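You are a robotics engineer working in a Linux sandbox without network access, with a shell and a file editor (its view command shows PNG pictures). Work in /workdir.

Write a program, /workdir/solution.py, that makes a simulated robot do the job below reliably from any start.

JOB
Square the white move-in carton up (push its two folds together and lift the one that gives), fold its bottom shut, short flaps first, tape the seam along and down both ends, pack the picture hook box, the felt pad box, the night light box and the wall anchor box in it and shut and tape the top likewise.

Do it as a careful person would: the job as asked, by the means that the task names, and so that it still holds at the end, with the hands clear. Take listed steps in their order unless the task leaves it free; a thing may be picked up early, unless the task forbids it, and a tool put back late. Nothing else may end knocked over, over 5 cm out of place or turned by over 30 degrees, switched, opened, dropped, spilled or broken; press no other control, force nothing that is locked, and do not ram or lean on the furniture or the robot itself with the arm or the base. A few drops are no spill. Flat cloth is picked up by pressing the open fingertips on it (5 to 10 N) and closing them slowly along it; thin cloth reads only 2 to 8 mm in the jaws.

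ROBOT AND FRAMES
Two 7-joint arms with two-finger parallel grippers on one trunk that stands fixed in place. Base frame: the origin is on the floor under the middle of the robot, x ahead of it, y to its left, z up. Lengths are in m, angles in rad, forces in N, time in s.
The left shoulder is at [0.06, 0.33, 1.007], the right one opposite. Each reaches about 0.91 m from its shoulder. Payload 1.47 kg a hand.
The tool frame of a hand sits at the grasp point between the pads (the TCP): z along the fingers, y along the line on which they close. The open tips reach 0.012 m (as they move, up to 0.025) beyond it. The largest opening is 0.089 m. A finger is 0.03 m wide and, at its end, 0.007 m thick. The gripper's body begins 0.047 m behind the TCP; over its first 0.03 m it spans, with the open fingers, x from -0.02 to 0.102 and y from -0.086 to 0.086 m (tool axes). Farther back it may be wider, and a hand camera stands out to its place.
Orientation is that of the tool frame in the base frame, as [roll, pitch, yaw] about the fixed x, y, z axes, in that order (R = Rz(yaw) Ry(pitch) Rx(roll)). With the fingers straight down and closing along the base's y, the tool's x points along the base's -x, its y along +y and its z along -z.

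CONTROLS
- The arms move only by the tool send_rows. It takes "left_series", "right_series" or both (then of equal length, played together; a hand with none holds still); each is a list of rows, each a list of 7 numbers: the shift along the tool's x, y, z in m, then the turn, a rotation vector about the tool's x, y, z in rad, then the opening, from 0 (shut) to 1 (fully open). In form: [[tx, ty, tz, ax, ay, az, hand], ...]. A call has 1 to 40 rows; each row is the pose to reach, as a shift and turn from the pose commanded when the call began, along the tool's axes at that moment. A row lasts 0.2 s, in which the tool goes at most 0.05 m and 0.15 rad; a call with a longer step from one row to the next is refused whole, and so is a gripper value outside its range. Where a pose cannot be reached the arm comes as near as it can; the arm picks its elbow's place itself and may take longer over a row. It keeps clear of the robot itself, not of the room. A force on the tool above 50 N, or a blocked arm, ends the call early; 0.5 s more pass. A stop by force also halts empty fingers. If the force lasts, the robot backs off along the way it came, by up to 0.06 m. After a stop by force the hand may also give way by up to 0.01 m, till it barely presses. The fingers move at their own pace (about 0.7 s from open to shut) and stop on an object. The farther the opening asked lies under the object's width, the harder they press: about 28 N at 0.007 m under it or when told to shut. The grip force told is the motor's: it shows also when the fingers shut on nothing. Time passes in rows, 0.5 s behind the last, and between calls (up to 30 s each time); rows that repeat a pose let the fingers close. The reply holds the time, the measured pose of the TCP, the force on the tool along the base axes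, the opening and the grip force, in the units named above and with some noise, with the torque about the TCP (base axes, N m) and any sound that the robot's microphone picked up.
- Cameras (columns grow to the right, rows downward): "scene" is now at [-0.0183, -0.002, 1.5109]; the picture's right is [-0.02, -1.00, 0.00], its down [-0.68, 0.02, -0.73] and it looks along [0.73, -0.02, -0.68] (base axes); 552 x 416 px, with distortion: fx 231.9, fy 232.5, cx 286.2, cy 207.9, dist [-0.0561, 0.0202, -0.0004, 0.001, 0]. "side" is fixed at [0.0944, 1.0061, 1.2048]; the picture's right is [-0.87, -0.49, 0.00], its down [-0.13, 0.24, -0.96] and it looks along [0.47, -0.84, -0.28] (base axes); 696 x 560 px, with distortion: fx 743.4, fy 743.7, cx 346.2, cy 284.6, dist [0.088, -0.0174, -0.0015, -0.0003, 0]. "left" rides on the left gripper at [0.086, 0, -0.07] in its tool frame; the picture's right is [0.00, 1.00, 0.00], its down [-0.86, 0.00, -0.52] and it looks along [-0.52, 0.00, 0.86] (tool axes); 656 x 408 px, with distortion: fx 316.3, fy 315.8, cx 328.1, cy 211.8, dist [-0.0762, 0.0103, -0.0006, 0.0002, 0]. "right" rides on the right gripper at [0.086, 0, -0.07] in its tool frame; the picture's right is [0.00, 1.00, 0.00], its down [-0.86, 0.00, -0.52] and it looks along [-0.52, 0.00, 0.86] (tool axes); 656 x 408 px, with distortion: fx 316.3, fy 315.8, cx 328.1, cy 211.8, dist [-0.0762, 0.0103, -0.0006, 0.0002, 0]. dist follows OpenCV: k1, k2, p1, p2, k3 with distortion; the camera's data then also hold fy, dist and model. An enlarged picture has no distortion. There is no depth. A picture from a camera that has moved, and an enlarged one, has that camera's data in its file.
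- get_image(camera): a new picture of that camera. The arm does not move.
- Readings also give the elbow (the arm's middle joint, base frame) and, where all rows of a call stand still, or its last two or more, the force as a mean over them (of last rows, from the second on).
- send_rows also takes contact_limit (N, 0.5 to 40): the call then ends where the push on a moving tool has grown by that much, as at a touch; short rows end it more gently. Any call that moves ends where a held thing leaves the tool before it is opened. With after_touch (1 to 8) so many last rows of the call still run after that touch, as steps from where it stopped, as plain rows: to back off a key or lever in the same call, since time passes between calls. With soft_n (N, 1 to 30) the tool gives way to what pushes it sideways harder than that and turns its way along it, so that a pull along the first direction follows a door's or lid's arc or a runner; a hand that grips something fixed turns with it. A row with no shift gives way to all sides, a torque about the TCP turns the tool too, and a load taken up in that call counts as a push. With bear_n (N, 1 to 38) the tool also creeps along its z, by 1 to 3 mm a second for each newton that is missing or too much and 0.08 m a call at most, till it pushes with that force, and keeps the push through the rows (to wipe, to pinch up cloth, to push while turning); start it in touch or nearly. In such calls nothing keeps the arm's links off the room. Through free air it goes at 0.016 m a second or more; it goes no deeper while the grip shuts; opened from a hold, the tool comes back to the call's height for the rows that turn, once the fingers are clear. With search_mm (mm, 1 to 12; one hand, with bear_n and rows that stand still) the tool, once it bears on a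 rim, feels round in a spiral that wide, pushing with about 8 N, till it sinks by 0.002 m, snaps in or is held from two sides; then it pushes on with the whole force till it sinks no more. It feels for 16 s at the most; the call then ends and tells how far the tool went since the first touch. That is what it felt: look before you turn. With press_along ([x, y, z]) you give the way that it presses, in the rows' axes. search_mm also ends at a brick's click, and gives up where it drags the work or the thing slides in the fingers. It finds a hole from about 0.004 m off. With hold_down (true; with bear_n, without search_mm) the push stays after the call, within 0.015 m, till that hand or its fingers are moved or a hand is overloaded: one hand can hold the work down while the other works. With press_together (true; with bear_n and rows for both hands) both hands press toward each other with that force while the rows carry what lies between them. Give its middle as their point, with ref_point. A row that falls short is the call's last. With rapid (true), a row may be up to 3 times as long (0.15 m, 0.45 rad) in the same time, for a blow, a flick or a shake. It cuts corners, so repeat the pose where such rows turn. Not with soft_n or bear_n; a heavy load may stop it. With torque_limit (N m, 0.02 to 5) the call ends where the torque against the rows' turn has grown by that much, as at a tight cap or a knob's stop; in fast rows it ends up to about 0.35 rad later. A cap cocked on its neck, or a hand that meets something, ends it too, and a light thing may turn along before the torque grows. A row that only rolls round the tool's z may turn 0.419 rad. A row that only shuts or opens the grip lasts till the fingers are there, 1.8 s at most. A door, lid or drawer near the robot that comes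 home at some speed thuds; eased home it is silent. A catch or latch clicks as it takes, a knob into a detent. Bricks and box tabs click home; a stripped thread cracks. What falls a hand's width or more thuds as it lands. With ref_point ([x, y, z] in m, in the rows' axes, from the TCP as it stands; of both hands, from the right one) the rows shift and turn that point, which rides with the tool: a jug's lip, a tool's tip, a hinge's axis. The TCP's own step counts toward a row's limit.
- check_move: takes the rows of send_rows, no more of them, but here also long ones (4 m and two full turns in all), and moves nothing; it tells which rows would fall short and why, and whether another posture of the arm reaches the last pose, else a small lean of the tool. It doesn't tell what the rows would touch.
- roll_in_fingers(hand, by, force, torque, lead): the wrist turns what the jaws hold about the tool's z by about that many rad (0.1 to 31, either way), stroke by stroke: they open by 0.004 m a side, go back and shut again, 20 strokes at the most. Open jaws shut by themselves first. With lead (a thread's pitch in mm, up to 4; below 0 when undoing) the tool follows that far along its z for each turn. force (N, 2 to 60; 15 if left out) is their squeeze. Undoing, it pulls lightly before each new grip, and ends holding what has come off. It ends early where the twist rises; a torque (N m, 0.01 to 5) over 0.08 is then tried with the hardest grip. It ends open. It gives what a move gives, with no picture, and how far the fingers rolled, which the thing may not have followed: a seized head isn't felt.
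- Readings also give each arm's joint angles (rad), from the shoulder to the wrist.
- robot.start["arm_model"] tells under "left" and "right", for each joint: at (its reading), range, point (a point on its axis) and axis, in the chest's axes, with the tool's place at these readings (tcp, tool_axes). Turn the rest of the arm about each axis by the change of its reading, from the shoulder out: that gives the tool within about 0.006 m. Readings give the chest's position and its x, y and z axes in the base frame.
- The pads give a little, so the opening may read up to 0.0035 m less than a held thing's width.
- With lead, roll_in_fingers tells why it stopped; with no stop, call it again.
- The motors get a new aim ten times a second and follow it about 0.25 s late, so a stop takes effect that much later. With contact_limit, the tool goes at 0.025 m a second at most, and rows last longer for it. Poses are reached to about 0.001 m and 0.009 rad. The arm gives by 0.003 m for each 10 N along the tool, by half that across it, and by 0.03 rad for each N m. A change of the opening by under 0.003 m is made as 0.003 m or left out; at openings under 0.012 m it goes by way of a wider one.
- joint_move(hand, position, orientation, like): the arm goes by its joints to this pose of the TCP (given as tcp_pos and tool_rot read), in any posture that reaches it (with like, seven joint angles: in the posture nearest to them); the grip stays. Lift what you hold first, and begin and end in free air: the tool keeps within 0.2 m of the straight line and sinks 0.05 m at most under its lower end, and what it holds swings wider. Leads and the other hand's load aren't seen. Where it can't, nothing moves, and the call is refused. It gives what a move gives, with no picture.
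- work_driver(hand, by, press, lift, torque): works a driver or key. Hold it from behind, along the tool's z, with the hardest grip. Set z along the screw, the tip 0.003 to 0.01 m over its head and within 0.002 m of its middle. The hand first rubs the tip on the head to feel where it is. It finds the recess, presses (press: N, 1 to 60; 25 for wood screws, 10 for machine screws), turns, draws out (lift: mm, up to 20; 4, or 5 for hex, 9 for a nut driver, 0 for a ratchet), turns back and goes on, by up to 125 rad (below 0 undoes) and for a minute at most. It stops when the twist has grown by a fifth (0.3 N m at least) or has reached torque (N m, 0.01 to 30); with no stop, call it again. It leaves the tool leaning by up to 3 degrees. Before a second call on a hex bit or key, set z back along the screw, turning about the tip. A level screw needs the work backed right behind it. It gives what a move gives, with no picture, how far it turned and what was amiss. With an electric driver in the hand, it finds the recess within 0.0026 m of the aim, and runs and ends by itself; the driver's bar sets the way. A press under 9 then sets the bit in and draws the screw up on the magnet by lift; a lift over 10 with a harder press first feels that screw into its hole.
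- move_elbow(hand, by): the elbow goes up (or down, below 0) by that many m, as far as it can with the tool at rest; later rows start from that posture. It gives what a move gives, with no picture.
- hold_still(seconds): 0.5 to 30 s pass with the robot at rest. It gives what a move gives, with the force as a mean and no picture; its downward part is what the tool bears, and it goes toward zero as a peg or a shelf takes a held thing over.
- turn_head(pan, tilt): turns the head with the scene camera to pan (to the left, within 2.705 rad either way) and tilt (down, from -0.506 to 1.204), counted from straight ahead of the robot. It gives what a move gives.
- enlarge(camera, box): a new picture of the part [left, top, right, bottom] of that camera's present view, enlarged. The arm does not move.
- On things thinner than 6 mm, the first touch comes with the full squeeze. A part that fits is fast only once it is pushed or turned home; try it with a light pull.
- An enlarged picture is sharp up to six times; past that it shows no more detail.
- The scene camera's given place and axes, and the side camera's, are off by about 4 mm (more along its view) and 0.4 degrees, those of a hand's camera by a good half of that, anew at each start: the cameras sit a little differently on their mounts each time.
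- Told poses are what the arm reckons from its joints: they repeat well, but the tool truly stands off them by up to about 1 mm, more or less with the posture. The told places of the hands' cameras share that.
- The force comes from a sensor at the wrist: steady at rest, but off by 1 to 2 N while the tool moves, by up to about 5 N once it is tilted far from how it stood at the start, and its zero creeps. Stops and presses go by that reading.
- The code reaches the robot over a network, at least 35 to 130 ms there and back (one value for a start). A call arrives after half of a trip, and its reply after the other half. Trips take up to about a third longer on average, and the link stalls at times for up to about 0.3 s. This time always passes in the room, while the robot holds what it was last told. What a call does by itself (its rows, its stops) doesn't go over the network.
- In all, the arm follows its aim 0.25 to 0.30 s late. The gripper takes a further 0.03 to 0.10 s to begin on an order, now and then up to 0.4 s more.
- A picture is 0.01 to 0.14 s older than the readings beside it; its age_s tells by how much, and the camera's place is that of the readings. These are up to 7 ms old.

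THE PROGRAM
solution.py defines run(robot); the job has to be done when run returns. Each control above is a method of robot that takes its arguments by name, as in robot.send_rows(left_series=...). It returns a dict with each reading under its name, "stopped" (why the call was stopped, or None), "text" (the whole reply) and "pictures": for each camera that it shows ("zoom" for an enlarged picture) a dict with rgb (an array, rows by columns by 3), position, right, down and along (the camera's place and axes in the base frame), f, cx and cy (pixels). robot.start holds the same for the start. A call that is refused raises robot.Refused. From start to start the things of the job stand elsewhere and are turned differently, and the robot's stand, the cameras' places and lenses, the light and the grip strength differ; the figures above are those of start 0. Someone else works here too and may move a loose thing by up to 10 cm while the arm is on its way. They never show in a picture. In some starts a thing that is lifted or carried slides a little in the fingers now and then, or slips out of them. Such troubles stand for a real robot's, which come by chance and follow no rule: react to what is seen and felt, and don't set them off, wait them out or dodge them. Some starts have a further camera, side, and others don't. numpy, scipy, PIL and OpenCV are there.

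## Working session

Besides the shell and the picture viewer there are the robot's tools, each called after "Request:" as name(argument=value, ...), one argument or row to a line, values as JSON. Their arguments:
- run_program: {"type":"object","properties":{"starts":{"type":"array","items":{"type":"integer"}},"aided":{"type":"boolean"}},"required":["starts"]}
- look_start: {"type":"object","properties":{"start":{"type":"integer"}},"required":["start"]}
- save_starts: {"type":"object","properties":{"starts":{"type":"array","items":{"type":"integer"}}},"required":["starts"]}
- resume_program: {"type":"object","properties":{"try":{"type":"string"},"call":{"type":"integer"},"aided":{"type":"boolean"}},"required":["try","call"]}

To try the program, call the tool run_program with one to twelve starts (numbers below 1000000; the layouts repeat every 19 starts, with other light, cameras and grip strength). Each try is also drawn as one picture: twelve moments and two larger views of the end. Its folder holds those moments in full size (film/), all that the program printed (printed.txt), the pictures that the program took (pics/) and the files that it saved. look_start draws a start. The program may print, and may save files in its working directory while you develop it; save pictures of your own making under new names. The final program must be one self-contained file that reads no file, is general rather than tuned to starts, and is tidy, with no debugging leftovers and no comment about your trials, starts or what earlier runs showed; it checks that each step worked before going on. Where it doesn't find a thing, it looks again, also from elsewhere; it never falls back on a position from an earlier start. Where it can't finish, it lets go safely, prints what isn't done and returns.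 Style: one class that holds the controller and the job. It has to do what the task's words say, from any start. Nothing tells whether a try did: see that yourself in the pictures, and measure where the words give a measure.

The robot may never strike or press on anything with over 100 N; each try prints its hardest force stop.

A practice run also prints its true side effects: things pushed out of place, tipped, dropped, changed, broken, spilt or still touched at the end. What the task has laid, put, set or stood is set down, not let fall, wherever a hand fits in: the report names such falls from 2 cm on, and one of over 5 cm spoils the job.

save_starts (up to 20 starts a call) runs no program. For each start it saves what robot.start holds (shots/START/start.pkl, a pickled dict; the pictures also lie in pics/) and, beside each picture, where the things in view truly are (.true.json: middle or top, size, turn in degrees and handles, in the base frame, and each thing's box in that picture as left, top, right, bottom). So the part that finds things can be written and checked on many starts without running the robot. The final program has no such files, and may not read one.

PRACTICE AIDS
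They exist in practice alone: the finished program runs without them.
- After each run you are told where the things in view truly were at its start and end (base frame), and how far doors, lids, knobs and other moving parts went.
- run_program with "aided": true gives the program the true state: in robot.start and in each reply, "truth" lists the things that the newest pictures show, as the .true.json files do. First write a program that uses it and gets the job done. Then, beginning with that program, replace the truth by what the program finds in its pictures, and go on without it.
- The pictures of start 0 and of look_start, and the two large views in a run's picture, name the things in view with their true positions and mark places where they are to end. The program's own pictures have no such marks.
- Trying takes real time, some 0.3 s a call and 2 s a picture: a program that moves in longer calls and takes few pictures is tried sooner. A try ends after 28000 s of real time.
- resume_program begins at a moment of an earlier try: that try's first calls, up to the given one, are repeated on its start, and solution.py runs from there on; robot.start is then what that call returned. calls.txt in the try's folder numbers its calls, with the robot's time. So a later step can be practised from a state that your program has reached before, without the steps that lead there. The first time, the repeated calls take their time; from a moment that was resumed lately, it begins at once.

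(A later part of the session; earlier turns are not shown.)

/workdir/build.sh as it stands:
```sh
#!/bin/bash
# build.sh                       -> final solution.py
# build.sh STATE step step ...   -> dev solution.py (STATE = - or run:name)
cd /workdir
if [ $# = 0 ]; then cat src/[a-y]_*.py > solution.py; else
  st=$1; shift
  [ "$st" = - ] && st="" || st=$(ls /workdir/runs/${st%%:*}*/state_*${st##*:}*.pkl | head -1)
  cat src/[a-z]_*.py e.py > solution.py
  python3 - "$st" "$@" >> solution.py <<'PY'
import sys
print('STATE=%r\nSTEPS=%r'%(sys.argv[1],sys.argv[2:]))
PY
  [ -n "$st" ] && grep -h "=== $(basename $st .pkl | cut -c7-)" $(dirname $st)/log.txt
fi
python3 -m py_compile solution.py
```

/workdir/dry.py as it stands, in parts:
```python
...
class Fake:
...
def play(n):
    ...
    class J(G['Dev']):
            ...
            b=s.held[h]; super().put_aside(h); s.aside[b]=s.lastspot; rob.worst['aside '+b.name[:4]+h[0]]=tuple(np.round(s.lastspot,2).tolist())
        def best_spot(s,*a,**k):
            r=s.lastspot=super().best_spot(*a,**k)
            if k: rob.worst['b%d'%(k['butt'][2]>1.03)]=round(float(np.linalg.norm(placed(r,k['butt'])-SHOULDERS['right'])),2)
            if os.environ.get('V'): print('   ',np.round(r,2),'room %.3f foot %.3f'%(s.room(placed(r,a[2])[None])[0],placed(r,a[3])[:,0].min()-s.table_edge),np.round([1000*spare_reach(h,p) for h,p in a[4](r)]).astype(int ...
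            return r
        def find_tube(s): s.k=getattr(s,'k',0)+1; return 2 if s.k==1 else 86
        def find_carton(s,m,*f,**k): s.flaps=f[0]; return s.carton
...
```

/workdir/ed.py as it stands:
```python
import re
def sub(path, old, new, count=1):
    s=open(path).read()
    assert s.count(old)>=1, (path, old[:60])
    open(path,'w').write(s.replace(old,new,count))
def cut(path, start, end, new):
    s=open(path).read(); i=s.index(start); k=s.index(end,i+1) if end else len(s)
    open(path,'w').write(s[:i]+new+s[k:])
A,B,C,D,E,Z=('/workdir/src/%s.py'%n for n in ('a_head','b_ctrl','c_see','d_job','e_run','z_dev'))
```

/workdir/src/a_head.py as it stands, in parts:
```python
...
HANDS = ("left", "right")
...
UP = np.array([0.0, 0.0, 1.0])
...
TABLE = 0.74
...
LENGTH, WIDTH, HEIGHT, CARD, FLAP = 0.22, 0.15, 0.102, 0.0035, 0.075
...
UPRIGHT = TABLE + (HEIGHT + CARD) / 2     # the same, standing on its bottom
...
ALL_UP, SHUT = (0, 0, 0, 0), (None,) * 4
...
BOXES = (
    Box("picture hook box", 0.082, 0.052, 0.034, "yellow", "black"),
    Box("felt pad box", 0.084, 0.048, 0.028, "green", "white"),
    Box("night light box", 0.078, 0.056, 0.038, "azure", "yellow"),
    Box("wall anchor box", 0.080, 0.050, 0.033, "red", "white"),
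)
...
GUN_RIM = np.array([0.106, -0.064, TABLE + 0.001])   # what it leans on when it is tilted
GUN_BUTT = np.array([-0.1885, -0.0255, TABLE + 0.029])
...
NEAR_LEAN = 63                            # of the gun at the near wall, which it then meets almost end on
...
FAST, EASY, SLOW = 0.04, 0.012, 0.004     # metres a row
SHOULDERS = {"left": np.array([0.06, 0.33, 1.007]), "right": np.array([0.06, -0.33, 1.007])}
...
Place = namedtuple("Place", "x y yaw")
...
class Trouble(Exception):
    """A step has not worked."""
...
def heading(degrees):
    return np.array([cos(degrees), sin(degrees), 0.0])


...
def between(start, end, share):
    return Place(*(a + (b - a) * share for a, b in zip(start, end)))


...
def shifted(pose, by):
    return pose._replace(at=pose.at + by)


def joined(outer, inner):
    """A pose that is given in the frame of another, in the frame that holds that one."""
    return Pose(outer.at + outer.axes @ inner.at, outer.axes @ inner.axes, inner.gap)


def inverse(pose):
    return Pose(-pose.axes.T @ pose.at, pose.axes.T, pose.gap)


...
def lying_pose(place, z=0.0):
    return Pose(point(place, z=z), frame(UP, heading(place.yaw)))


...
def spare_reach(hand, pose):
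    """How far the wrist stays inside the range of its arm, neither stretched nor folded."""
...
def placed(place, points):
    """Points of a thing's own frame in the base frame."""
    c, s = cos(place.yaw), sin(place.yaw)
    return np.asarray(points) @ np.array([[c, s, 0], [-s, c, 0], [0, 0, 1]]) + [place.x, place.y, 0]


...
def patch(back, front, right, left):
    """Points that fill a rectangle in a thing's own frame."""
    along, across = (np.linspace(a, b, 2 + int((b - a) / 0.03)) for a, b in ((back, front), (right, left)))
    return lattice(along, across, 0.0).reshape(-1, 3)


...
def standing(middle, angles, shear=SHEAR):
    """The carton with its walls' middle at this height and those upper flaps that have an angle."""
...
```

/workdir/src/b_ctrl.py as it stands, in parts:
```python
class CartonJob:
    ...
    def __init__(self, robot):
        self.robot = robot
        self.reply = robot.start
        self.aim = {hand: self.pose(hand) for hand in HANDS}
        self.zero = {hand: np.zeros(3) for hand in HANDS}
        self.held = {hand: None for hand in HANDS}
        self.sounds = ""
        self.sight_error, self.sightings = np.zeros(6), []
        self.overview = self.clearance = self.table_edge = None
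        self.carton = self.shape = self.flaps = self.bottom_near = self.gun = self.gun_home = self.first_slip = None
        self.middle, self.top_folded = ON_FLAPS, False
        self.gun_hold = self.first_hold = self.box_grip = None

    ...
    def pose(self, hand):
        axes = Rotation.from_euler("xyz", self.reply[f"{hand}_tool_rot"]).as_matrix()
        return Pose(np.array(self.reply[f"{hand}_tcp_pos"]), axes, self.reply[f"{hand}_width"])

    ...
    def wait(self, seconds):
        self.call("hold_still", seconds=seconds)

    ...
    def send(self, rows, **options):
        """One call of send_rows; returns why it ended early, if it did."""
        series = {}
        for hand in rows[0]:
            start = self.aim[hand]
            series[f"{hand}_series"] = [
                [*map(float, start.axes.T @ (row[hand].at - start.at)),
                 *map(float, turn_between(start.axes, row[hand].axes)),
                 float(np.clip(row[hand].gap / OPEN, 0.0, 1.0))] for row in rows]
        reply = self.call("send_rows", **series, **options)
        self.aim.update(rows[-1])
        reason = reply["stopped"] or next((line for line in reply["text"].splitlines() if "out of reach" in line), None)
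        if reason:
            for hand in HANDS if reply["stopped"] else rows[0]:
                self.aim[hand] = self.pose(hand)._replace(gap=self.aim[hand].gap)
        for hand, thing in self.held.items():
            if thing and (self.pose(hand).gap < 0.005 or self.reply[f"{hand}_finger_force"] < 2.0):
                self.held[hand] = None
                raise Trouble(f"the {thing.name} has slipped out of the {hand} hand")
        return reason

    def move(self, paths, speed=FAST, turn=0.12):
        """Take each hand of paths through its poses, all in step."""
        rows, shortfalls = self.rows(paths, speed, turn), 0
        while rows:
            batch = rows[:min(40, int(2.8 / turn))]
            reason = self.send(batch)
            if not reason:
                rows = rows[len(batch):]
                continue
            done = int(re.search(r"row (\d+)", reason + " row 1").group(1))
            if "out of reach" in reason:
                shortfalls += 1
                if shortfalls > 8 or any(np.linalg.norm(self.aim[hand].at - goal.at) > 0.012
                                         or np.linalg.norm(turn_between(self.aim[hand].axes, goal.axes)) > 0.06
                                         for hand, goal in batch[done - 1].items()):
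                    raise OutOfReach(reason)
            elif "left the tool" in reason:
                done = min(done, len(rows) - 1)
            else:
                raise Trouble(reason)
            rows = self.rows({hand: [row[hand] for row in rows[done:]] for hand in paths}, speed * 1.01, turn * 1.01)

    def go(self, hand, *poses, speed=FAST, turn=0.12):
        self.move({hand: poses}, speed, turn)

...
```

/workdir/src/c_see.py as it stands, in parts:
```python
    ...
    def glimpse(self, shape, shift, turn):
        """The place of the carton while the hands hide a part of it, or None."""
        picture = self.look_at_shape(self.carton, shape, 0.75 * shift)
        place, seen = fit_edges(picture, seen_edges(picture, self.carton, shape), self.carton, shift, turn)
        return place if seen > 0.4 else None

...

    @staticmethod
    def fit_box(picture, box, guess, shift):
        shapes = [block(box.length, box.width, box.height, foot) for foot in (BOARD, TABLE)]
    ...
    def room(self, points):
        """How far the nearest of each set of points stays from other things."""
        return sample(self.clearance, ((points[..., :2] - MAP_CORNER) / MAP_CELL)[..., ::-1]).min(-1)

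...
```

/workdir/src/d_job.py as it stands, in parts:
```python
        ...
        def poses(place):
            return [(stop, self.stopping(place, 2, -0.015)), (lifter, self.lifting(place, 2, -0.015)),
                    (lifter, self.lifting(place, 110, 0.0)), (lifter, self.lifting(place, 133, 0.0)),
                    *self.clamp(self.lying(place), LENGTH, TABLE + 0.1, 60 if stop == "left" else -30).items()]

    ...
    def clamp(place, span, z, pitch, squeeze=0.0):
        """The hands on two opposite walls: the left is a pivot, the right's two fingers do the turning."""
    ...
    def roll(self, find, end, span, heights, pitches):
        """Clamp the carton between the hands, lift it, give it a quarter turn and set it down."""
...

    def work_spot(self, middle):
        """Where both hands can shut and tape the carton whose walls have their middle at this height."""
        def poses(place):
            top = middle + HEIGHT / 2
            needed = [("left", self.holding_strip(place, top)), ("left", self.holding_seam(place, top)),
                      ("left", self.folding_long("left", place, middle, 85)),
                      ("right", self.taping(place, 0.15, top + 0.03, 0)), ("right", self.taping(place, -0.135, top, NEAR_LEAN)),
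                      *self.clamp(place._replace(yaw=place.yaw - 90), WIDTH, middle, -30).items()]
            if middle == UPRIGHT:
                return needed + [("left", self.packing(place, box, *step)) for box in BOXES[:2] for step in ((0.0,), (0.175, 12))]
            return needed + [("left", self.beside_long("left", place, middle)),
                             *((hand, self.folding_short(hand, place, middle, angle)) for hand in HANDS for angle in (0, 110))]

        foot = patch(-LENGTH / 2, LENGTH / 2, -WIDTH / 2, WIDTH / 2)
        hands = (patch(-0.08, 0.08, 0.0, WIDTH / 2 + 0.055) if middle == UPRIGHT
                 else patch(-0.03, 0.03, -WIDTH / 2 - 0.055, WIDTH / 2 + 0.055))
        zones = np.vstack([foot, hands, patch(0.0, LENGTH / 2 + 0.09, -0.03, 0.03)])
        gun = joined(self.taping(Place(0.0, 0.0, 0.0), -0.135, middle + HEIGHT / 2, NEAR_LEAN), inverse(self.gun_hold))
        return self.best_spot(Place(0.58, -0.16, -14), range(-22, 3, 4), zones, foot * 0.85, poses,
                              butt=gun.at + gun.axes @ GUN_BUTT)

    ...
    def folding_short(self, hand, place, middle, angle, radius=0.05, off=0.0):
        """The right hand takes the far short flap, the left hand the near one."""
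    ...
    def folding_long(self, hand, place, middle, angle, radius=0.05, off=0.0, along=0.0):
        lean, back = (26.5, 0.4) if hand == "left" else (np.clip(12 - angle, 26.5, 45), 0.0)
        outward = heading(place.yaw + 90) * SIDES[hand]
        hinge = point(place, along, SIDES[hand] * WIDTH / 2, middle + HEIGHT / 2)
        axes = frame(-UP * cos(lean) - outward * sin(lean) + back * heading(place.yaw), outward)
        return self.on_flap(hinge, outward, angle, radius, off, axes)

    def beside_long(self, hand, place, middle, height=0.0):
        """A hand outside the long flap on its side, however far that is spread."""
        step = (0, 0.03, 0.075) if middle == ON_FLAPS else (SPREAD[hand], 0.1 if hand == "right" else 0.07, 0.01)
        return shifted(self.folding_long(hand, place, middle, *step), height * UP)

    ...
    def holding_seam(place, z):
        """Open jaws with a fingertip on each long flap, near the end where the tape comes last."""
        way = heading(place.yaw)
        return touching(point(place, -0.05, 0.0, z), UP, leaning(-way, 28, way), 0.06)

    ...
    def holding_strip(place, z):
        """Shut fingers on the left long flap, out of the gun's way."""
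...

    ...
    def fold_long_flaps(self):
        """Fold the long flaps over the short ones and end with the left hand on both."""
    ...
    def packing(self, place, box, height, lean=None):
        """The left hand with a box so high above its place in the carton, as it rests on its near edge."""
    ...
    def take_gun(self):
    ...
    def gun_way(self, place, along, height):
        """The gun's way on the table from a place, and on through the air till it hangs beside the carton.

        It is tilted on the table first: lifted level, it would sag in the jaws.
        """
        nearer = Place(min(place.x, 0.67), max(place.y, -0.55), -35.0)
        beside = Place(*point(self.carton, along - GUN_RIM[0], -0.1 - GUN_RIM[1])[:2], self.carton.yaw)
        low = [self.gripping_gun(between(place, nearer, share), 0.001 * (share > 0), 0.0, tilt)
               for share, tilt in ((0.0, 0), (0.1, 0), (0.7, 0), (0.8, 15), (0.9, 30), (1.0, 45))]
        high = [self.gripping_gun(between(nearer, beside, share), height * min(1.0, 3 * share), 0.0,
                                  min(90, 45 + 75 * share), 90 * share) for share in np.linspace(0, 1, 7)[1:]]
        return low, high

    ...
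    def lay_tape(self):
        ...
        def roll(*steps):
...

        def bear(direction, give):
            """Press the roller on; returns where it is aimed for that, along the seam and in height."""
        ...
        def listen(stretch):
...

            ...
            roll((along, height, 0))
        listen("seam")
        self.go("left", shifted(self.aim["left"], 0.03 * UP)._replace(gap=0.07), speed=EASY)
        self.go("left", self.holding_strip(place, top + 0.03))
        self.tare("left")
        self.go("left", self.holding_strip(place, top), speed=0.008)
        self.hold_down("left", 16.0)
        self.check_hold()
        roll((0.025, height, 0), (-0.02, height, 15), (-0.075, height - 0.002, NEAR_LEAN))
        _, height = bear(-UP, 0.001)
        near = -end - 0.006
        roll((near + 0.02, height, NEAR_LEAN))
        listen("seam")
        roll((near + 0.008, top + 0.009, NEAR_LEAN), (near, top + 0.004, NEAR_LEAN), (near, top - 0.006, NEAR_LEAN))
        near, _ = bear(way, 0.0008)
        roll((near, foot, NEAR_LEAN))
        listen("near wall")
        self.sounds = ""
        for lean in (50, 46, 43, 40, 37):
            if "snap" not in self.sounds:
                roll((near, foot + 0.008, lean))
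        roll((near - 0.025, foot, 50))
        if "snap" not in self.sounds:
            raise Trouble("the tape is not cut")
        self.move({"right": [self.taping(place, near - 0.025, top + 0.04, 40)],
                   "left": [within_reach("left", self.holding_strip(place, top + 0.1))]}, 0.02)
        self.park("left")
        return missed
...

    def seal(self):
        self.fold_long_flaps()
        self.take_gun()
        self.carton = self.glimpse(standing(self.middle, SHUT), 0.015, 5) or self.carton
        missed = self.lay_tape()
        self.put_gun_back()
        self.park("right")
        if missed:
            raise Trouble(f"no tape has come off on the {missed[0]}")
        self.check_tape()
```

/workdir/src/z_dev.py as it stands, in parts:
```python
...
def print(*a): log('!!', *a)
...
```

```bash
cd /workdir && cp -r src src_079 && python3 - <<'E'
from ed import *
cut(B,"        for hand, thing in self.held.items():\n            if thing and","    def move(self",'''        for hand in HANDS:
            self.check_grip(hand)
        return reason

    def check_grip(self, hand):
        """See that a hand still has what it holds; where the grip has gone slack, the fingers get time to catch it."""
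        def slack():
            return self.pose(hand).gap < 0.005 or self.reply[f"{hand}_finger_force"] < 2.0

        thing = self.held[hand]
        if thing and slack():
            self.wait(2)
            if slack():
                self.held[hand] = None
            raise Trouble(f"the {thing.name} has slipped in the {hand} hand")

''')
sub(B,"self.carton = self.shape = self.flaps = self.bottom_near = self.gun = self.gun_home = self.first_slip = None","self.carton = self.shape = self.flaps = self.bottom_near = self.taping_spot = None\n        self.gun = self.gun_home = self.first_slip = None")
cut(D,"    def work_spot(self","    @staticmethod\n    def pinching",'''    def taping_needs(self, place, middle):
        """The poses of the taping that stretch and fold the arms the most."""
        top = middle + HEIGHT / 2
        beside = shifted(self.taping(place, 0.144, TABLE + 0.055, 0), 0.11 * heading(place.yaw - 90))
        return [("left", self.holding_strip(place, top)), ("left", self.holding_seam(place, top)), ("right", beside),
                ("right", self.taping(place, 0.138, top - 0.05, 0)), ("right", self.taping(place, -0.135, top, NEAR_LEAN))]

    def work_spot(self, middle):
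        """Where both hands can shut and tape the carton whose walls have their middle at this height.

        The best place for the taping alone, close to that, is noted as well.
        """
        def needs(place):
            needed = [*self.taping_needs(place, middle), ("left", self.folding_long("left", place, middle, 85)),
                      *self.clamp(place._replace(yaw=place.yaw - 90), WIDTH, middle, -30).items()]
            if middle == UPRIGHT:
                return needed + [("left", self.packing(place, box, *step))
                                 for box in BOXES[:2] for step in ((0.0,), (0.175, 12))]
            return needed + [("left", self.beside_long("left", place, middle)),
                             *((hand, self.folding_short(hand, place, middle, angle)) for hand in HANDS for angle in (0, 110))]

        foot = patch(-LENGTH / 2, LENGTH / 2, -WIDTH / 2, WIDTH / 2)
        hands = (patch(-0.08, 0.08, 0.0, WIDTH / 2 + 0.055) if middle == UPRIGHT
                 else patch(-0.03, 0.03, -WIDTH / 2 - 0.055, WIDTH / 2 + 0.055))
        taping = np.vstack([foot, patch(0.0, LENGTH / 2 + 0.09, -0.03, 0.03)])
        gun = joined(self.taping(Place(0.0, 0.0, 0.0), -0.135, middle + HEIGHT / 2, NEAR_LEAN), inverse(self.gun_hold))
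        search = partial(self.best_spot, yaws=range(-22, 3, 4), foot=foot * 0.85, butt=gun.at + gun.axes @ GUN_BUTT)
        spot = search(Place(0.58, -0.16, -14), zones=np.vstack([taping, hands]), poses=needs)
        self.taping_spot = search(spot, zones=taping, poses=partial(self.taping_needs, middle=middle))
        return spot

''')
sub(D,"along - GUN_RIM[0], -0.1 - GUN_RIM[1])","along - GUN_RIM[0], -0.08 - GUN_RIM[1])")
sub(D,'''        roll((0.025, height, 0), (-0.02, height, 15), (-0.075, height - 0.002, NEAR_LEAN))
        _, height = bear(-UP, 0.001)
        near = -end - 0.006
        roll((near + 0.02, height, NEAR_LEAN))
        listen("seam")
        roll((near + 0.008, top + 0.009, NEAR_LEAN), (near, top + 0.004, NEAR_LEAN), (near, top - 0.006, NEAR_LEAN))
        near, _ = bear(way, 0.0008)
        roll((near, foot, NEAR_LEAN))
''','''        near = -end - 0.006
        steep = max(range(NEAR_LEAN, 54, -2), key=lambda lean: min(0.01, spare_reach("right", self.taping(place, near, top, lean))))
        roll((0.025, height, 0), (-0.02, height, 15), (-0.075, height - 0.002, steep))
        _, height = bear(-UP, 0.001)
        roll((near + 0.02, height, steep))
        listen("seam")
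        roll((near + 0.008, top + 0.009, steep), (near, top + 0.004, steep), (near, top - 0.006, steep))
        near, _ = bear(way, 0.0008)
        roll((near, foot, steep))
''')
sub(D,'''    def seal(self):
        self.fold_long_flaps()
        self.take_gun()
        self.carton = self.glimpse(standing(self.middle, SHUT), 0.015, 5) or self.carton
''','''    def bring_in_reach(self):
        """Look at the shut carton; the hand that holds it slides it if the gun would not get round both its ends."""
        for slides_left in (2, 1, 0):
            place = self.carton = self.glimpse(standing(self.middle, SHUT), 0.02, 7) or self.carton
            if not slides_left or min(spare_reach(*need) for need in self.taping_needs(place, self.middle)) > 0.009:
                return
            hold = joined(inverse(lying_pose(place)), self.aim["left"])
            self.go("left", *(joined(lying_pose(between(place, self.taping_spot, share)), hold)
                              for share in np.linspace(0, 1, 5)[1:]), speed=SLOW, turn=0.03)
            self.carton = self.taping_spot

    def seal(self):
        self.fold_long_flaps()
        self.take_gun()
        self.bring_in_reach()
''')
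E
./build.sh - 0: ; V=1 python3 -W ignore dry.py 7 11 0 15 2>&1 | cut -c1-200 | grep -v '^ .*-[789][0-9]\.  *\]'
```

```text
Traceback (most recent call last):
  File "/workdir/dry.py", line 84, in <module>
    for n in map(int,sys.argv[1:] or range(19)): play(n)
                                                 ~~~~^^^
  File "/workdir/dry.py", line 72, in play
    st()
    ~~^^
  File "solution.py", line 1124, in stand_up
    spot, first = self.work_spot(ON_FLAPS), 60 if self.bottom_near else -30
                  ~~~~~~~~~~~~~~^^^^^^^^^^
  File "solution.py", line 1102, in work_spot
    spot = search(Place(0.58, -0.16, -14), zones=np.vstack([taping, hands]), poses=needs)
  File "/workdir/dry.py", line 51, in best_spot
    if os.environ.get('V'): print('   ',np.round(r,2),'room %.3f foot %.3f'%(s.room(placed(r,a[2])[None])[0],placed(r,a[3])[:,0].min()-s.table_edge),np.round([1000*spare_reach(h,p) for h,p in a[4](r)]
                                                                                             ~^^^
IndexError: tuple index out of range
```

```bash
cd /workdir && python3 - <<'E'
from ed import *
cut('/workdir/dry.py',"        def best_spot(s,*a,**k):","        def find_tube",'''        def best_spot(s,wish,yaws,zones,foot,poses,swept=None,butt=None):
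            r=s.lastspot=super().best_spot(wish,yaws,zones,foot,poses,swept,butt)
            if butt is not None and os.environ.get('V'): print('   ',np.round(r,2),'room %.3f foot %.3f butt %.2f'%(s.room(placed(r,zones)[None])[0],placed(r,foot)[:,0].min()-s.table_edge,np.linalg.norm(placed(r,butt)-SHOULDERS['right'])),np.round([1000*spare_reach(h,p) for h,p in poses(r)]).astype(int))
            return r
''')
E
V=1 python3 -W ignore dry.py 2>&1 | cut -c1-200 | awk '{a[NR]=$0} /^[0-9]/{print $0; for(i=NR-4;i<NR;i++) print a[i]}' | sed -E 's/ +/ /g'
```

```text
0 325 sw=(0.63,-0.15,-14.0) tu=(0.62,-0.15,-14.0)
 [ 0.63 -0.15 -14. ] room 0.063 foot 0.030 butt 0.35 [ 48 108 31 35 32 101 36 73 126 139 80 51 57]
 [ 0.63 -0.15 -14. ] room 0.063 foot 0.030 butt 0.35 [ 48 108 31 35 32]
 [ 0.62 -0.15 -14. ] room 0.073 foot 0.020 butt 0.33 [ 68 127 41 46 25 119 51 89 57 45 30 57]
 [ 0.63 -0.15 -14. ] room 0.063 foot 0.030 butt 0.34 [ 59 120 31 36 35]
1 323 sw=(0.58,-0.17,-6.0) tu=(0.58,-0.16,-6.0)
 [ 0.58 -0.17 -6. ] room 0.020 foot 0.086 butt 0.26 [110 109 24 45 17 139 101 87 195 139 95 93 99]
 [ 0.58 -0.17 -6. ] room 0.020 foot 0.086 butt 0.26 [110 109 24 45 17]
 [ 0.58 -0.16 -6. ] room 0.020 foot 0.086 butt 0.25 [126 130 27 49 17 155 112 95 85 73 62 83]
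 [ 0.58 -0.16 -6. ] room 0.020 foot 0.086 butt 0.25 [126 130 27 49 17]
2 319 sw=(0.59,-0.16,-6.0) tu=(0.58,-0.16,-6.0)
 [ 0.59 -0.16 -6. ] room 0.088 foot 0.036 butt 0.27 [106 111 18 37 23 137 97 78 191 141 95 82 88]
 [ 0.59 -0.16 -6. ] room 0.126 foot 0.036 butt 0.27 [106 111 18 37 23]
 [ 0.58 -0.16 -6. ] room 0.073 foot 0.026 butt 0.25 [126 130 27 49 17 155 112 95 85 73 62 83]
 [ 0.58 -0.16 -6. ] room 0.126 foot 0.026 butt 0.25 [126 130 27 49 17]
3 340 sw=(0.6,-0.19,-10.0) tu=(0.6,-0.18,-10.0) aside walll=(0.58,0.28,-20.0)
 [ 0.6 -0.19 -10. ] room 0.029 foot 0.035 butt 0.27 [ 71 90 21 39 20 107 60 80 154 122 71 82 88]
 [ 0.6 -0.19 -10. ] room 0.080 foot 0.035 butt 0.27 [71 90 21 39 20]
 [ 0.6 -0.18 -10. ] room 0.019 foot 0.035 butt 0.27 [ 86 110 25 43 20 123 71 89 55 43 31 55]
 [ 0.6 -0.18 -10. ] room 0.073 foot 0.035 butt 0.27 [ 86 110 25 43 20]
4 322 sw=(0.58,-0.17,-6.0) tu=(0.58,-0.16,-6.0)
 [ 0.58 -0.17 -6. ] room 0.052 foot 0.070 butt 0.26 [110 109 24 45 17 139 101 87 195 139 95 93 99]
 [ 0.58 -0.17 -6. ] room 0.052 foot 0.070 butt 0.26 [110 109 24 45 17]
 [ 0.58 -0.16 -6. ] room 0.052 foot 0.070 butt 0.25 [126 130 27 49 17 155 112 95 85 73 62 83]
 [ 0.58 -0.16 -6. ] room 0.052 foot 0.070 butt 0.25 [126 130 27 49 17]
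5 341 sw=(0.64,-0.13,-14.0) tu=(0.64,-0.12,-14.0) aside nighl=(0.62,0.26,-20.0) aside walll=(0.62,0.26,-20.0)
 [ 0.64 -0.13 -14. ] room 0.075 foot 0.024 butt 0.37 [ 46 115 28 27 46 103 35 65 123 146 86 37 43]
 [ 0.64 -0.13 -14. ] room 0.081 foot 0.024 butt 0.37 [ 46 115 28 27 46]
 [ 0.64 -0.12 -14. ] room 0.047 foot 0.024 butt 0.37 [ 61 134 30 30 51 118 44 71 59 46 31 58]
 [ 0.64 -0.12 -14. ] room 0.081 foot 0.024 butt 0.37 [ 61 134 30 30 51]
6 315 stand_up.l=(-0.0,0.92) sw=(0.58,-0.17,-6.0) tu=(0.58,-0.16,-6.0)
 [ 0.58 -0.17 -6. ] room 0.132 foot 0.070 butt 0.26 [110 109 24 45 17 139 101 87 195 139 95 93 99]
 [ 0.58 -0.17 -6. ] room 0.132 foot 0.070 butt 0.26 [110 109 24 45 17]
 [ 0.58 -0.16 -6. ] room 0.132 foot 0.070 butt 0.25 [126 130 27 49 17 155 112 95 85 73 62 83]
 [ 0.58 -0.16 -6. ] room 0.132 foot 0.070 butt 0.25 [126 130 27 49 17]
7 323 sw=(0.58,-0.17,-6.0) tu=(0.58,-0.16,-6.0)
 [ 0.58 -0.17 -6. ] room 0.072 foot 0.082 butt 0.26 [110 109 24 45 17 139 101 87 195 139 95 93 99]
 [ 0.58 -0.17 -6. ] room 0.072 foot 0.082 butt 0.26 [110 109 24 45 17]
 [ 0.58 -0.16 -6. ] room 0.072 foot 0.082 butt 0.25 [126 130 27 49 17 155 112 95 85 73 62 83]
 [ 0.58 -0.16 -6. ] room 0.072 foot 0.082 butt 0.25 [126 130 27 49 17]
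8 328 sw=(0.63,-0.15,-14.0) tu=(0.63,-0.14,-14.0)
 [ 0.63 -0.15 -14. ] room 0.083 foot 0.018 butt 0.35 [ 48 108 31 35 32 101 36 73 126 139 80 51 57]
 [ 0.63 -0.15 -14. ] room 0.083 foot 0.018 butt 0.35 [ 48 108 31 35 32]
 [ 0.63 -0.14 -14. ] room 0.083 foot 0.018 butt 0.35 [ 63 127 34 38 37 116 46 80 55 43 28 55]
 [ 0.63 -0.14 -14. ] room 0.083 foot 0.018 butt 0.35 [ 63 127 34 38 37]
9 328 sw=(0.58,-0.22,-10.0) tu=(0.56,-0.22,-6.0)
 [ 0.58 -0.22 -10. ] room 0.026 foot 0.067 butt 0.24 [ 73 77 27 52 15 103 63 94 158 109 62 104 110]
 [ 0.58 -0.22 -10. ] room 0.075 foot 0.067 butt 0.24 [73 77 27 52 15]
 [ 0.56 -0.22 -6. ] room 0.024 foot 0.050 butt 0.19 [112 91 23 56 30 130 99 106 58 46 37 56]
 [ 0.56 -0.22 -6. ] room 0.080 foot 0.050 butt 0.19 [112 91 23 56 30]
10 326 sw=(0.58,-0.17,-6.0) tu=(0.58,-0.16,-6.0)
 [ 0.58 -0.17 -6. ] room 0.060 foot 0.038 butt 0.26 [110 109 24 45 17 139 101 87 195 139 95 93 99]
 [ 0.58 -0.17 -6. ] room 0.060 foot 0.038 butt 0.26 [110 109 24 45 17]
 [ 0.58 -0.16 -6. ] room 0.060 foot 0.038 butt 0.25 [126 130 27 49 17 155 112 95 85 73 62 83]
 [ 0.58 -0.16 -6. ] room 0.060 foot 0.038 butt 0.25 [126 130 27 49 17]
11 334 sw=(0.57,-0.28,-14.0) tu=(0.54,-0.28,-14.0)
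 [ 0.57 -0.28 -14. ] room 0.025 foot 0.070 butt 0.21 [ 35 42 29 59 19 65 25 102 121 75 25 120 126]
 [ 0.57 -0.28 -14. ] room 0.054 foot 0.070 butt 0.21 [35 42 29 59 19]
 [ 0.54 -0.28 -14. ] room 0.009 foot 0.040 butt 0.18 [ 68 68 55 88 4 94 54 138 24 13 1 24]
 [ 0.57 -0.28 -14. ] room 0.054 foot 0.070 butt 0.20 [45 53 29 60 22]
12 324 sw=(0.58,-0.17,-6.0) tu=(0.58,-0.16,-6.0)
 [ 0.58 -0.17 -6. ] room 0.100 foot 0.066 butt 0.26 [110 109 24 45 17 139 101 87 195 139 95 93 99]
 [ 0.58 -0.17 -6. ] room 0.100 foot 0.066 butt 0.26 [110 109 24 45 17]
 [ 0.58 -0.16 -6. ] room 0.100 foot 0.066 butt 0.25 [126 130 27 49 17 155 112 95 85 73 62 83]
 [ 0.58 -0.16 -6. ] room 0.100 foot 0.066 butt 0.25 [126 130 27 49 17]
13 331 sw=(0.61,-0.21,-14.0) tu=(0.57,-0.21,-6.0)
 [ 0.61 -0.21 -14. ] room 0.021 foot 0.054 butt 0.29 [ 39 76 28 42 16 82 28 83 121 109 53 79 85]
 [ 0.61 -0.21 -14. ] room 0.043 foot 0.054 butt 0.29 [39 76 28 42 16]
 [ 0.57 -0.21 -6. ] room 0.022 foot 0.020 butt 0.21 [109 94 18 49 31 130 96 98 58 46 37 57]
 [ 0.57 -0.21 -6. ] room 0.077 foot 0.020 butt 0.21 [109 94 18 49 31]
14 331 sw=(0.55,-0.19,-2.0) tu=(0.57,-0.2,-6.0)
 [ 0.55 -0.19 -2. ] room 0.030 foot 0.048 butt 0.20 [137 99 23 54 29 151 130 98 225 128 94 121 127]
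 [ 0.55 -0.19 -2. ] room 0.067 foot 0.048 butt 0.20 [137 99 23 54 29]
 [ 0.57 -0.2 -6. ] room 0.023 foot 0.064 butt 0.21 [115 103 22 51 26 137 101 100 65 53 44 64]
 [ 0.57 -0.2 -6. ] room 0.079 foot 0.064 butt 0.21 [115 103 22 51 26]
15 326 sw=(0.64,-0.16,-14.0) tu=(0.62,-0.16,-22.0)
 [ 0.64 -0.16 -14. ] room 0.023 foot 0.040 butt 0.34 [ 35 94 19 19 15 87 23 62 113 126 67 43 49]
 [ 0.64 -0.16 -18. ] room 0.067 foot 0.037 butt 0.37 [ 20 100 43 37 19]
 [ 0.62 -0.16 -22. ] room 0.017 foot 0.015 butt 0.38 [ 35 131 87 81 17 100 17 121 45 33 16 45]
 [ 0.63 -0.15 -22. ] room 0.052 foot 0.025 butt 0.39 [ 29 131 81 73 31]
16 314 sw=(0.64,-0.13,-14.0) tu=(0.64,-0.12,-14.0)
 [ 0.64 -0.13 -14. ] room 0.041 foot 0.016 butt 0.37 [ 46 115 28 27 46 103 35 65 123 146 86 37 43]
 [ 0.64 -0.13 -14. ] room 0.041 foot 0.016 butt 0.37 [ 46 115 28 27 46]
 [ 0.64 -0.12 -14. ] room 0.041 foot 0.016 butt 0.37 [ 61 134 30 30 51 118 44 71 59 46 31 58]
 [ 0.64 -0.12 -14. ] room 0.041 foot 0.016 butt 0.37 [ 61 134 30 30 51]
17 325 sw=(0.58,-0.17,-6.0) tu=(0.58,-0.16,-6.0)
 [ 0.58 -0.17 -6. ] room 0.072 foot 0.070 butt 0.26 [110 109 24 45 17 139 101 87 195 139 95 93 99]
 [ 0.58 -0.17 -6. ] room 0.072 foot 0.070 butt 0.26 [110 109 24 45 17]
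 [ 0.58 -0.16 -6. ] room 0.072 foot 0.070 butt 0.25 [126 130 27 49 17 155 112 95 85 73 62 83]
 [ 0.58 -0.16 -6. ] room 0.072 foot 0.070 butt 0.25 [126 130 27 49 17]
18 326 sw=(0.64,-0.17,-14.0) tu=(0.63,-0.16,-14.0)
 [ 0.64 -0.17 -14. ] room 0.017 foot 0.024 butt 0.34 [ 31 87 15 22 40 82 19 60 110 119 60 45 51]
 [ 0.64 -0.17 -14. ] room 0.071 foot 0.024 butt 0.34 [31 87 15 22 40]
 [ 0.63 -0.16 -14. ] room 0.010 foot 0.014 butt 0.33 [ 55 113 28 35 34 105 38 78 43 31 16 43]
 [ 0.64 -0.16 -18. ] room 0.059 foot 0.021 butt 0.36 [ 31 112 43 43 39]
```

```bash
cd /workdir && sed -i 's/spot = search(Place(0.58, -0.16, -14)/spot = search(Place(0.63, -0.15, -14)/' src/d_job.py && ./build.sh - 0: && V=1 python3 -W ignore dry.py 2>&1 | cut -c1-200 | awk '{a[NR]=$0} /^[0-9]/{print $0; print a[NR-4]; print a[NR-2]}' | sed -E 's/ +/ /g' | cut -c1-130
```

```text
0 325 sw=(0.63,-0.15,-14.0) tu=(0.63,-0.15,-14.0)
 [ 0.63 -0.15 -14. ] room 0.063 foot 0.030 butt 0.35 [ 48 108 31 35 32 101 36 73 126 139 80 51 57]
 [ 0.63 -0.15 -14. ] room 0.063 foot 0.030 butt 0.34 [ 59 120 31 36 35 111 42 79 49 37 22 49]
1 320 sw=(0.59,-0.12,-22.0) tu=(0.59,-0.12,-22.0)
 [ 0.59 -0.12 -22. ] room 0.015 foot 0.085 butt 0.40 [ 65 167 129 115 24 135 54 149 135 194 131 88 97]
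 [ 0.59 -0.12 -22. ] room 0.015 foot 0.085 butt 0.40 [ 78 180 129 117 26 147 61 155 93 80 63 91]
2 319 sw=(0.63,-0.15,-14.0) tu=(0.63,-0.15,-14.0)
 [ 0.63 -0.15 -14. ] room 0.061 foot 0.070 butt 0.35 [ 48 108 31 35 32 101 36 73 126 139 80 51 57]
 [ 0.63 -0.15 -14. ] room 0.061 foot 0.070 butt 0.34 [ 59 120 31 36 35 111 42 79 49 37 22 49]
3 340 sw=(0.62,-0.18,-14.0) tu=(0.6,-0.18,-10.0) aside walll=(0.58,0.28,-20.0)
 [ 0.62 -0.18 -14. ] room 0.019 foot 0.052 butt 0.32 [ 44 93 30 39 21 92 33 78 124 125 67 65 71]
 [ 0.6 -0.18 -10. ] room 0.019 foot 0.035 butt 0.27 [ 86 110 25 43 20 123 71 89 55 43 31 55]
4 322 sw=(0.61,-0.13,-22.0) tu=(0.61,-0.15,-14.0)
 [ 0.61 -0.13 -22. ] room 0.027 foot 0.089 butt 0.40 [ 44 146 107 94 31 113 32 129 113 174 110 73 80]
 [ 0.61 -0.15 -14. ] room 0.023 foot 0.094 butt 0.33 [ 77 133 50 56 16 127 60 99 65 52 38 64]
5 341 sw=(0.64,-0.14,-14.0) tu=(0.64,-0.13,-14.0) aside nighl=(0.62,0.26,-20.0) aside walll=(0.62,0.26,-20.0)
 [ 0.64 -0.14 -14. ] room 0.081 foot 0.024 butt 0.36 [ 43 108 25 26 44 98 31 64 120 140 80 39 45]
 [ 0.64 -0.13 -14. ] room 0.055 foot 0.024 butt 0.36 [ 57 127 28 29 49 113 41 71 53 41 25 53]
6 316 stand_up.l=(-0.0,0.92) sw=(0.63,-0.15,-14.0) tu=(0.63,-0.15,-14.0)
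 [ 0.63 -0.15 -14. ] room 0.083 foot 0.114 butt 0.35 [ 48 108 31 35 32 101 36 73 126 139 80 51 57]
 [ 0.63 -0.15 -14. ] room 0.083 foot 0.114 butt 0.34 [ 59 120 31 36 35 111 42 79 49 37 22 49]
7 324 sw=(0.63,-0.15,-14.0) tu=(0.62,-0.15,-14.0)
 [ 0.63 -0.15 -14. ] room 0.023 foot 0.126 butt 0.35 [ 48 108 31 35 32 101 36 73 126 139 80 51 57]
 [ 0.62 -0.15 -14. ] room 0.033 foot 0.116 butt 0.33 [ 68 127 41 46 25 119 51 89 57 45 30 57]
8 328 sw=(0.63,-0.15,-14.0) tu=(0.63,-0.15,-14.0)
 [ 0.63 -0.15 -14. ] room 0.083 foot 0.018 butt 0.35 [ 48 108 31 35 32 101 36 73 126 139 80 51 57]
 [ 0.63 -0.15 -14. ] room 0.083 foot 0.018 butt 0.34 [ 59 120 31 36 35 111 42 79 49 37 22 49]
9 328 sw=(0.61,-0.21,-14.0) tu=(0.58,-0.22,-10.0)
 [ 0.61 -0.21 -14. ] room 0.018 foot 0.094 butt 0.29 [ 39 76 28 42 16 82 28 83 121 109 53 79 85]
 [ 0.58 -0.22 -10. ] room 0.019 foot 0.067 butt 0.23 [ 83 89 27 53 18 112 68 101 42 31 20 42]
10 325 sw=(0.62,-0.15,-14.0) tu=(0.62,-0.15,-14.0)
 [ 0.62 -0.15 -14. ] room 0.021 foot 0.072 butt 0.34 [ 57 115 41 45 22 109 45 83 135 146 88 60 66]
 [ 0.62 -0.15 -14. ] room 0.021 foot 0.072 butt 0.33 [ 68 127 41 46 25 119 51 89 57 45 30 57]
11 334 sw=(0.58,-0.27,-14.0) tu=(0.54,-0.28,-14.0)
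 [ 0.58 -0.27 -14. ] room 0.017 foot 0.080 butt 0.23 [ 32 45 26 53 19 65 22 96 118 78 27 110 117]
 [ 0.54 -0.28 -14. ] room 0.009 foot 0.040 butt 0.18 [ 68 68 55 88 4 94 54 138 24 13 1 24]
12 324 sw=(0.63,-0.15,-14.0) tu=(0.63,-0.15,-14.0)
 [ 0.63 -0.15 -14. ] room 0.051 foot 0.110 butt 0.35 [ 48 108 31 35 32 101 36 73 126 139 80 51 57]
 [ 0.63 -0.15 -14. ] room 0.051 foot 0.110 butt 0.34 [ 59 120 31 36 35 111 42 79 49 37 22 49]
13 331 sw=(0.61,-0.21,-14.0) tu=(0.59,-0.21,-10.0)
 [ 0.61 -0.21 -14. ] room 0.021 foot 0.054 butt 0.29 [ 39 76 28 42 16 82 28 83 121 109 53 79 85]
 [ 0.59 -0.21 -10. ] room 0.017 foot 0.037 butt 0.24 [ 80 92 23 46 22 112 65 93 42 31 19 42]
14 333 sw=(0.62,-0.2,-14.0) tu=(0.59,-0.2,-10.0)
 [ 0.62 -0.2 -14. ] room 0.016 foot 0.108 butt 0.30 [ 35 78 22 35 23 80 24 75 116 110 54 68 74]
 [ 0.59 -0.2 -10. ] room 0.021 foot 0.081 butt 0.25 [ 85 100 27 48 18 118 70 95 49 38 26 49]
15 326 sw=(0.64,-0.16,-14.0) tu=(0.62,-0.16,-22.0)
 [ 0.64 -0.16 -14. ] room 0.023 foot 0.040 butt 0.34 [ 35 94 19 19 15 87 23 62 113 126 67 43 49]
 [ 0.62 -0.16 -22. ] room 0.017 foot 0.015 butt 0.38 [ 35 131 87 81 17 100 17 121 45 33 16 45]
16 314 sw=(0.64,-0.14,-14.0) tu=(0.64,-0.13,-14.0)
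 [ 0.64 -0.14 -14. ] room 0.041 foot 0.016 butt 0.36 [ 43 108 25 26 44 98 31 64 120 140 80 39 45]
 [ 0.64 -0.13 -14. ] room 0.041 foot 0.016 butt 0.36 [ 57 127 28 29 49 113 41 71 53 41 25 53]
17 324 sw=(0.63,-0.15,-14.0) tu=(0.62,-0.15,-14.0)
 [ 0.63 -0.15 -14. ] room 0.023 foot 0.114 butt 0.35 [ 48 108 31 35 32 101 36 73 126 139 80 51 57]
 [ 0.62 -0.15 -14. ] room 0.033 foot 0.104 butt 0.33 [ 68 127 41 46 25 119 51 89 57 45 30 57]
18 326 sw=(0.64,-0.17,-14.0) tu=(0.63,-0.16,-14.0)
 [ 0.64 -0.17 -14. ] room 0.017 foot 0.024 butt 0.34 [ 31 87 15 22 40 82 19 60 110 119 60 45 51]
 [ 0.63 -0.16 -14. ] room 0.010 foot 0.014 butt 0.33 [ 55 113 28 35 34 105 38 78 43 31 16 43]
```

```bash
cd /workdir && ./build.sh - 0:
```

```text
(no output)
```

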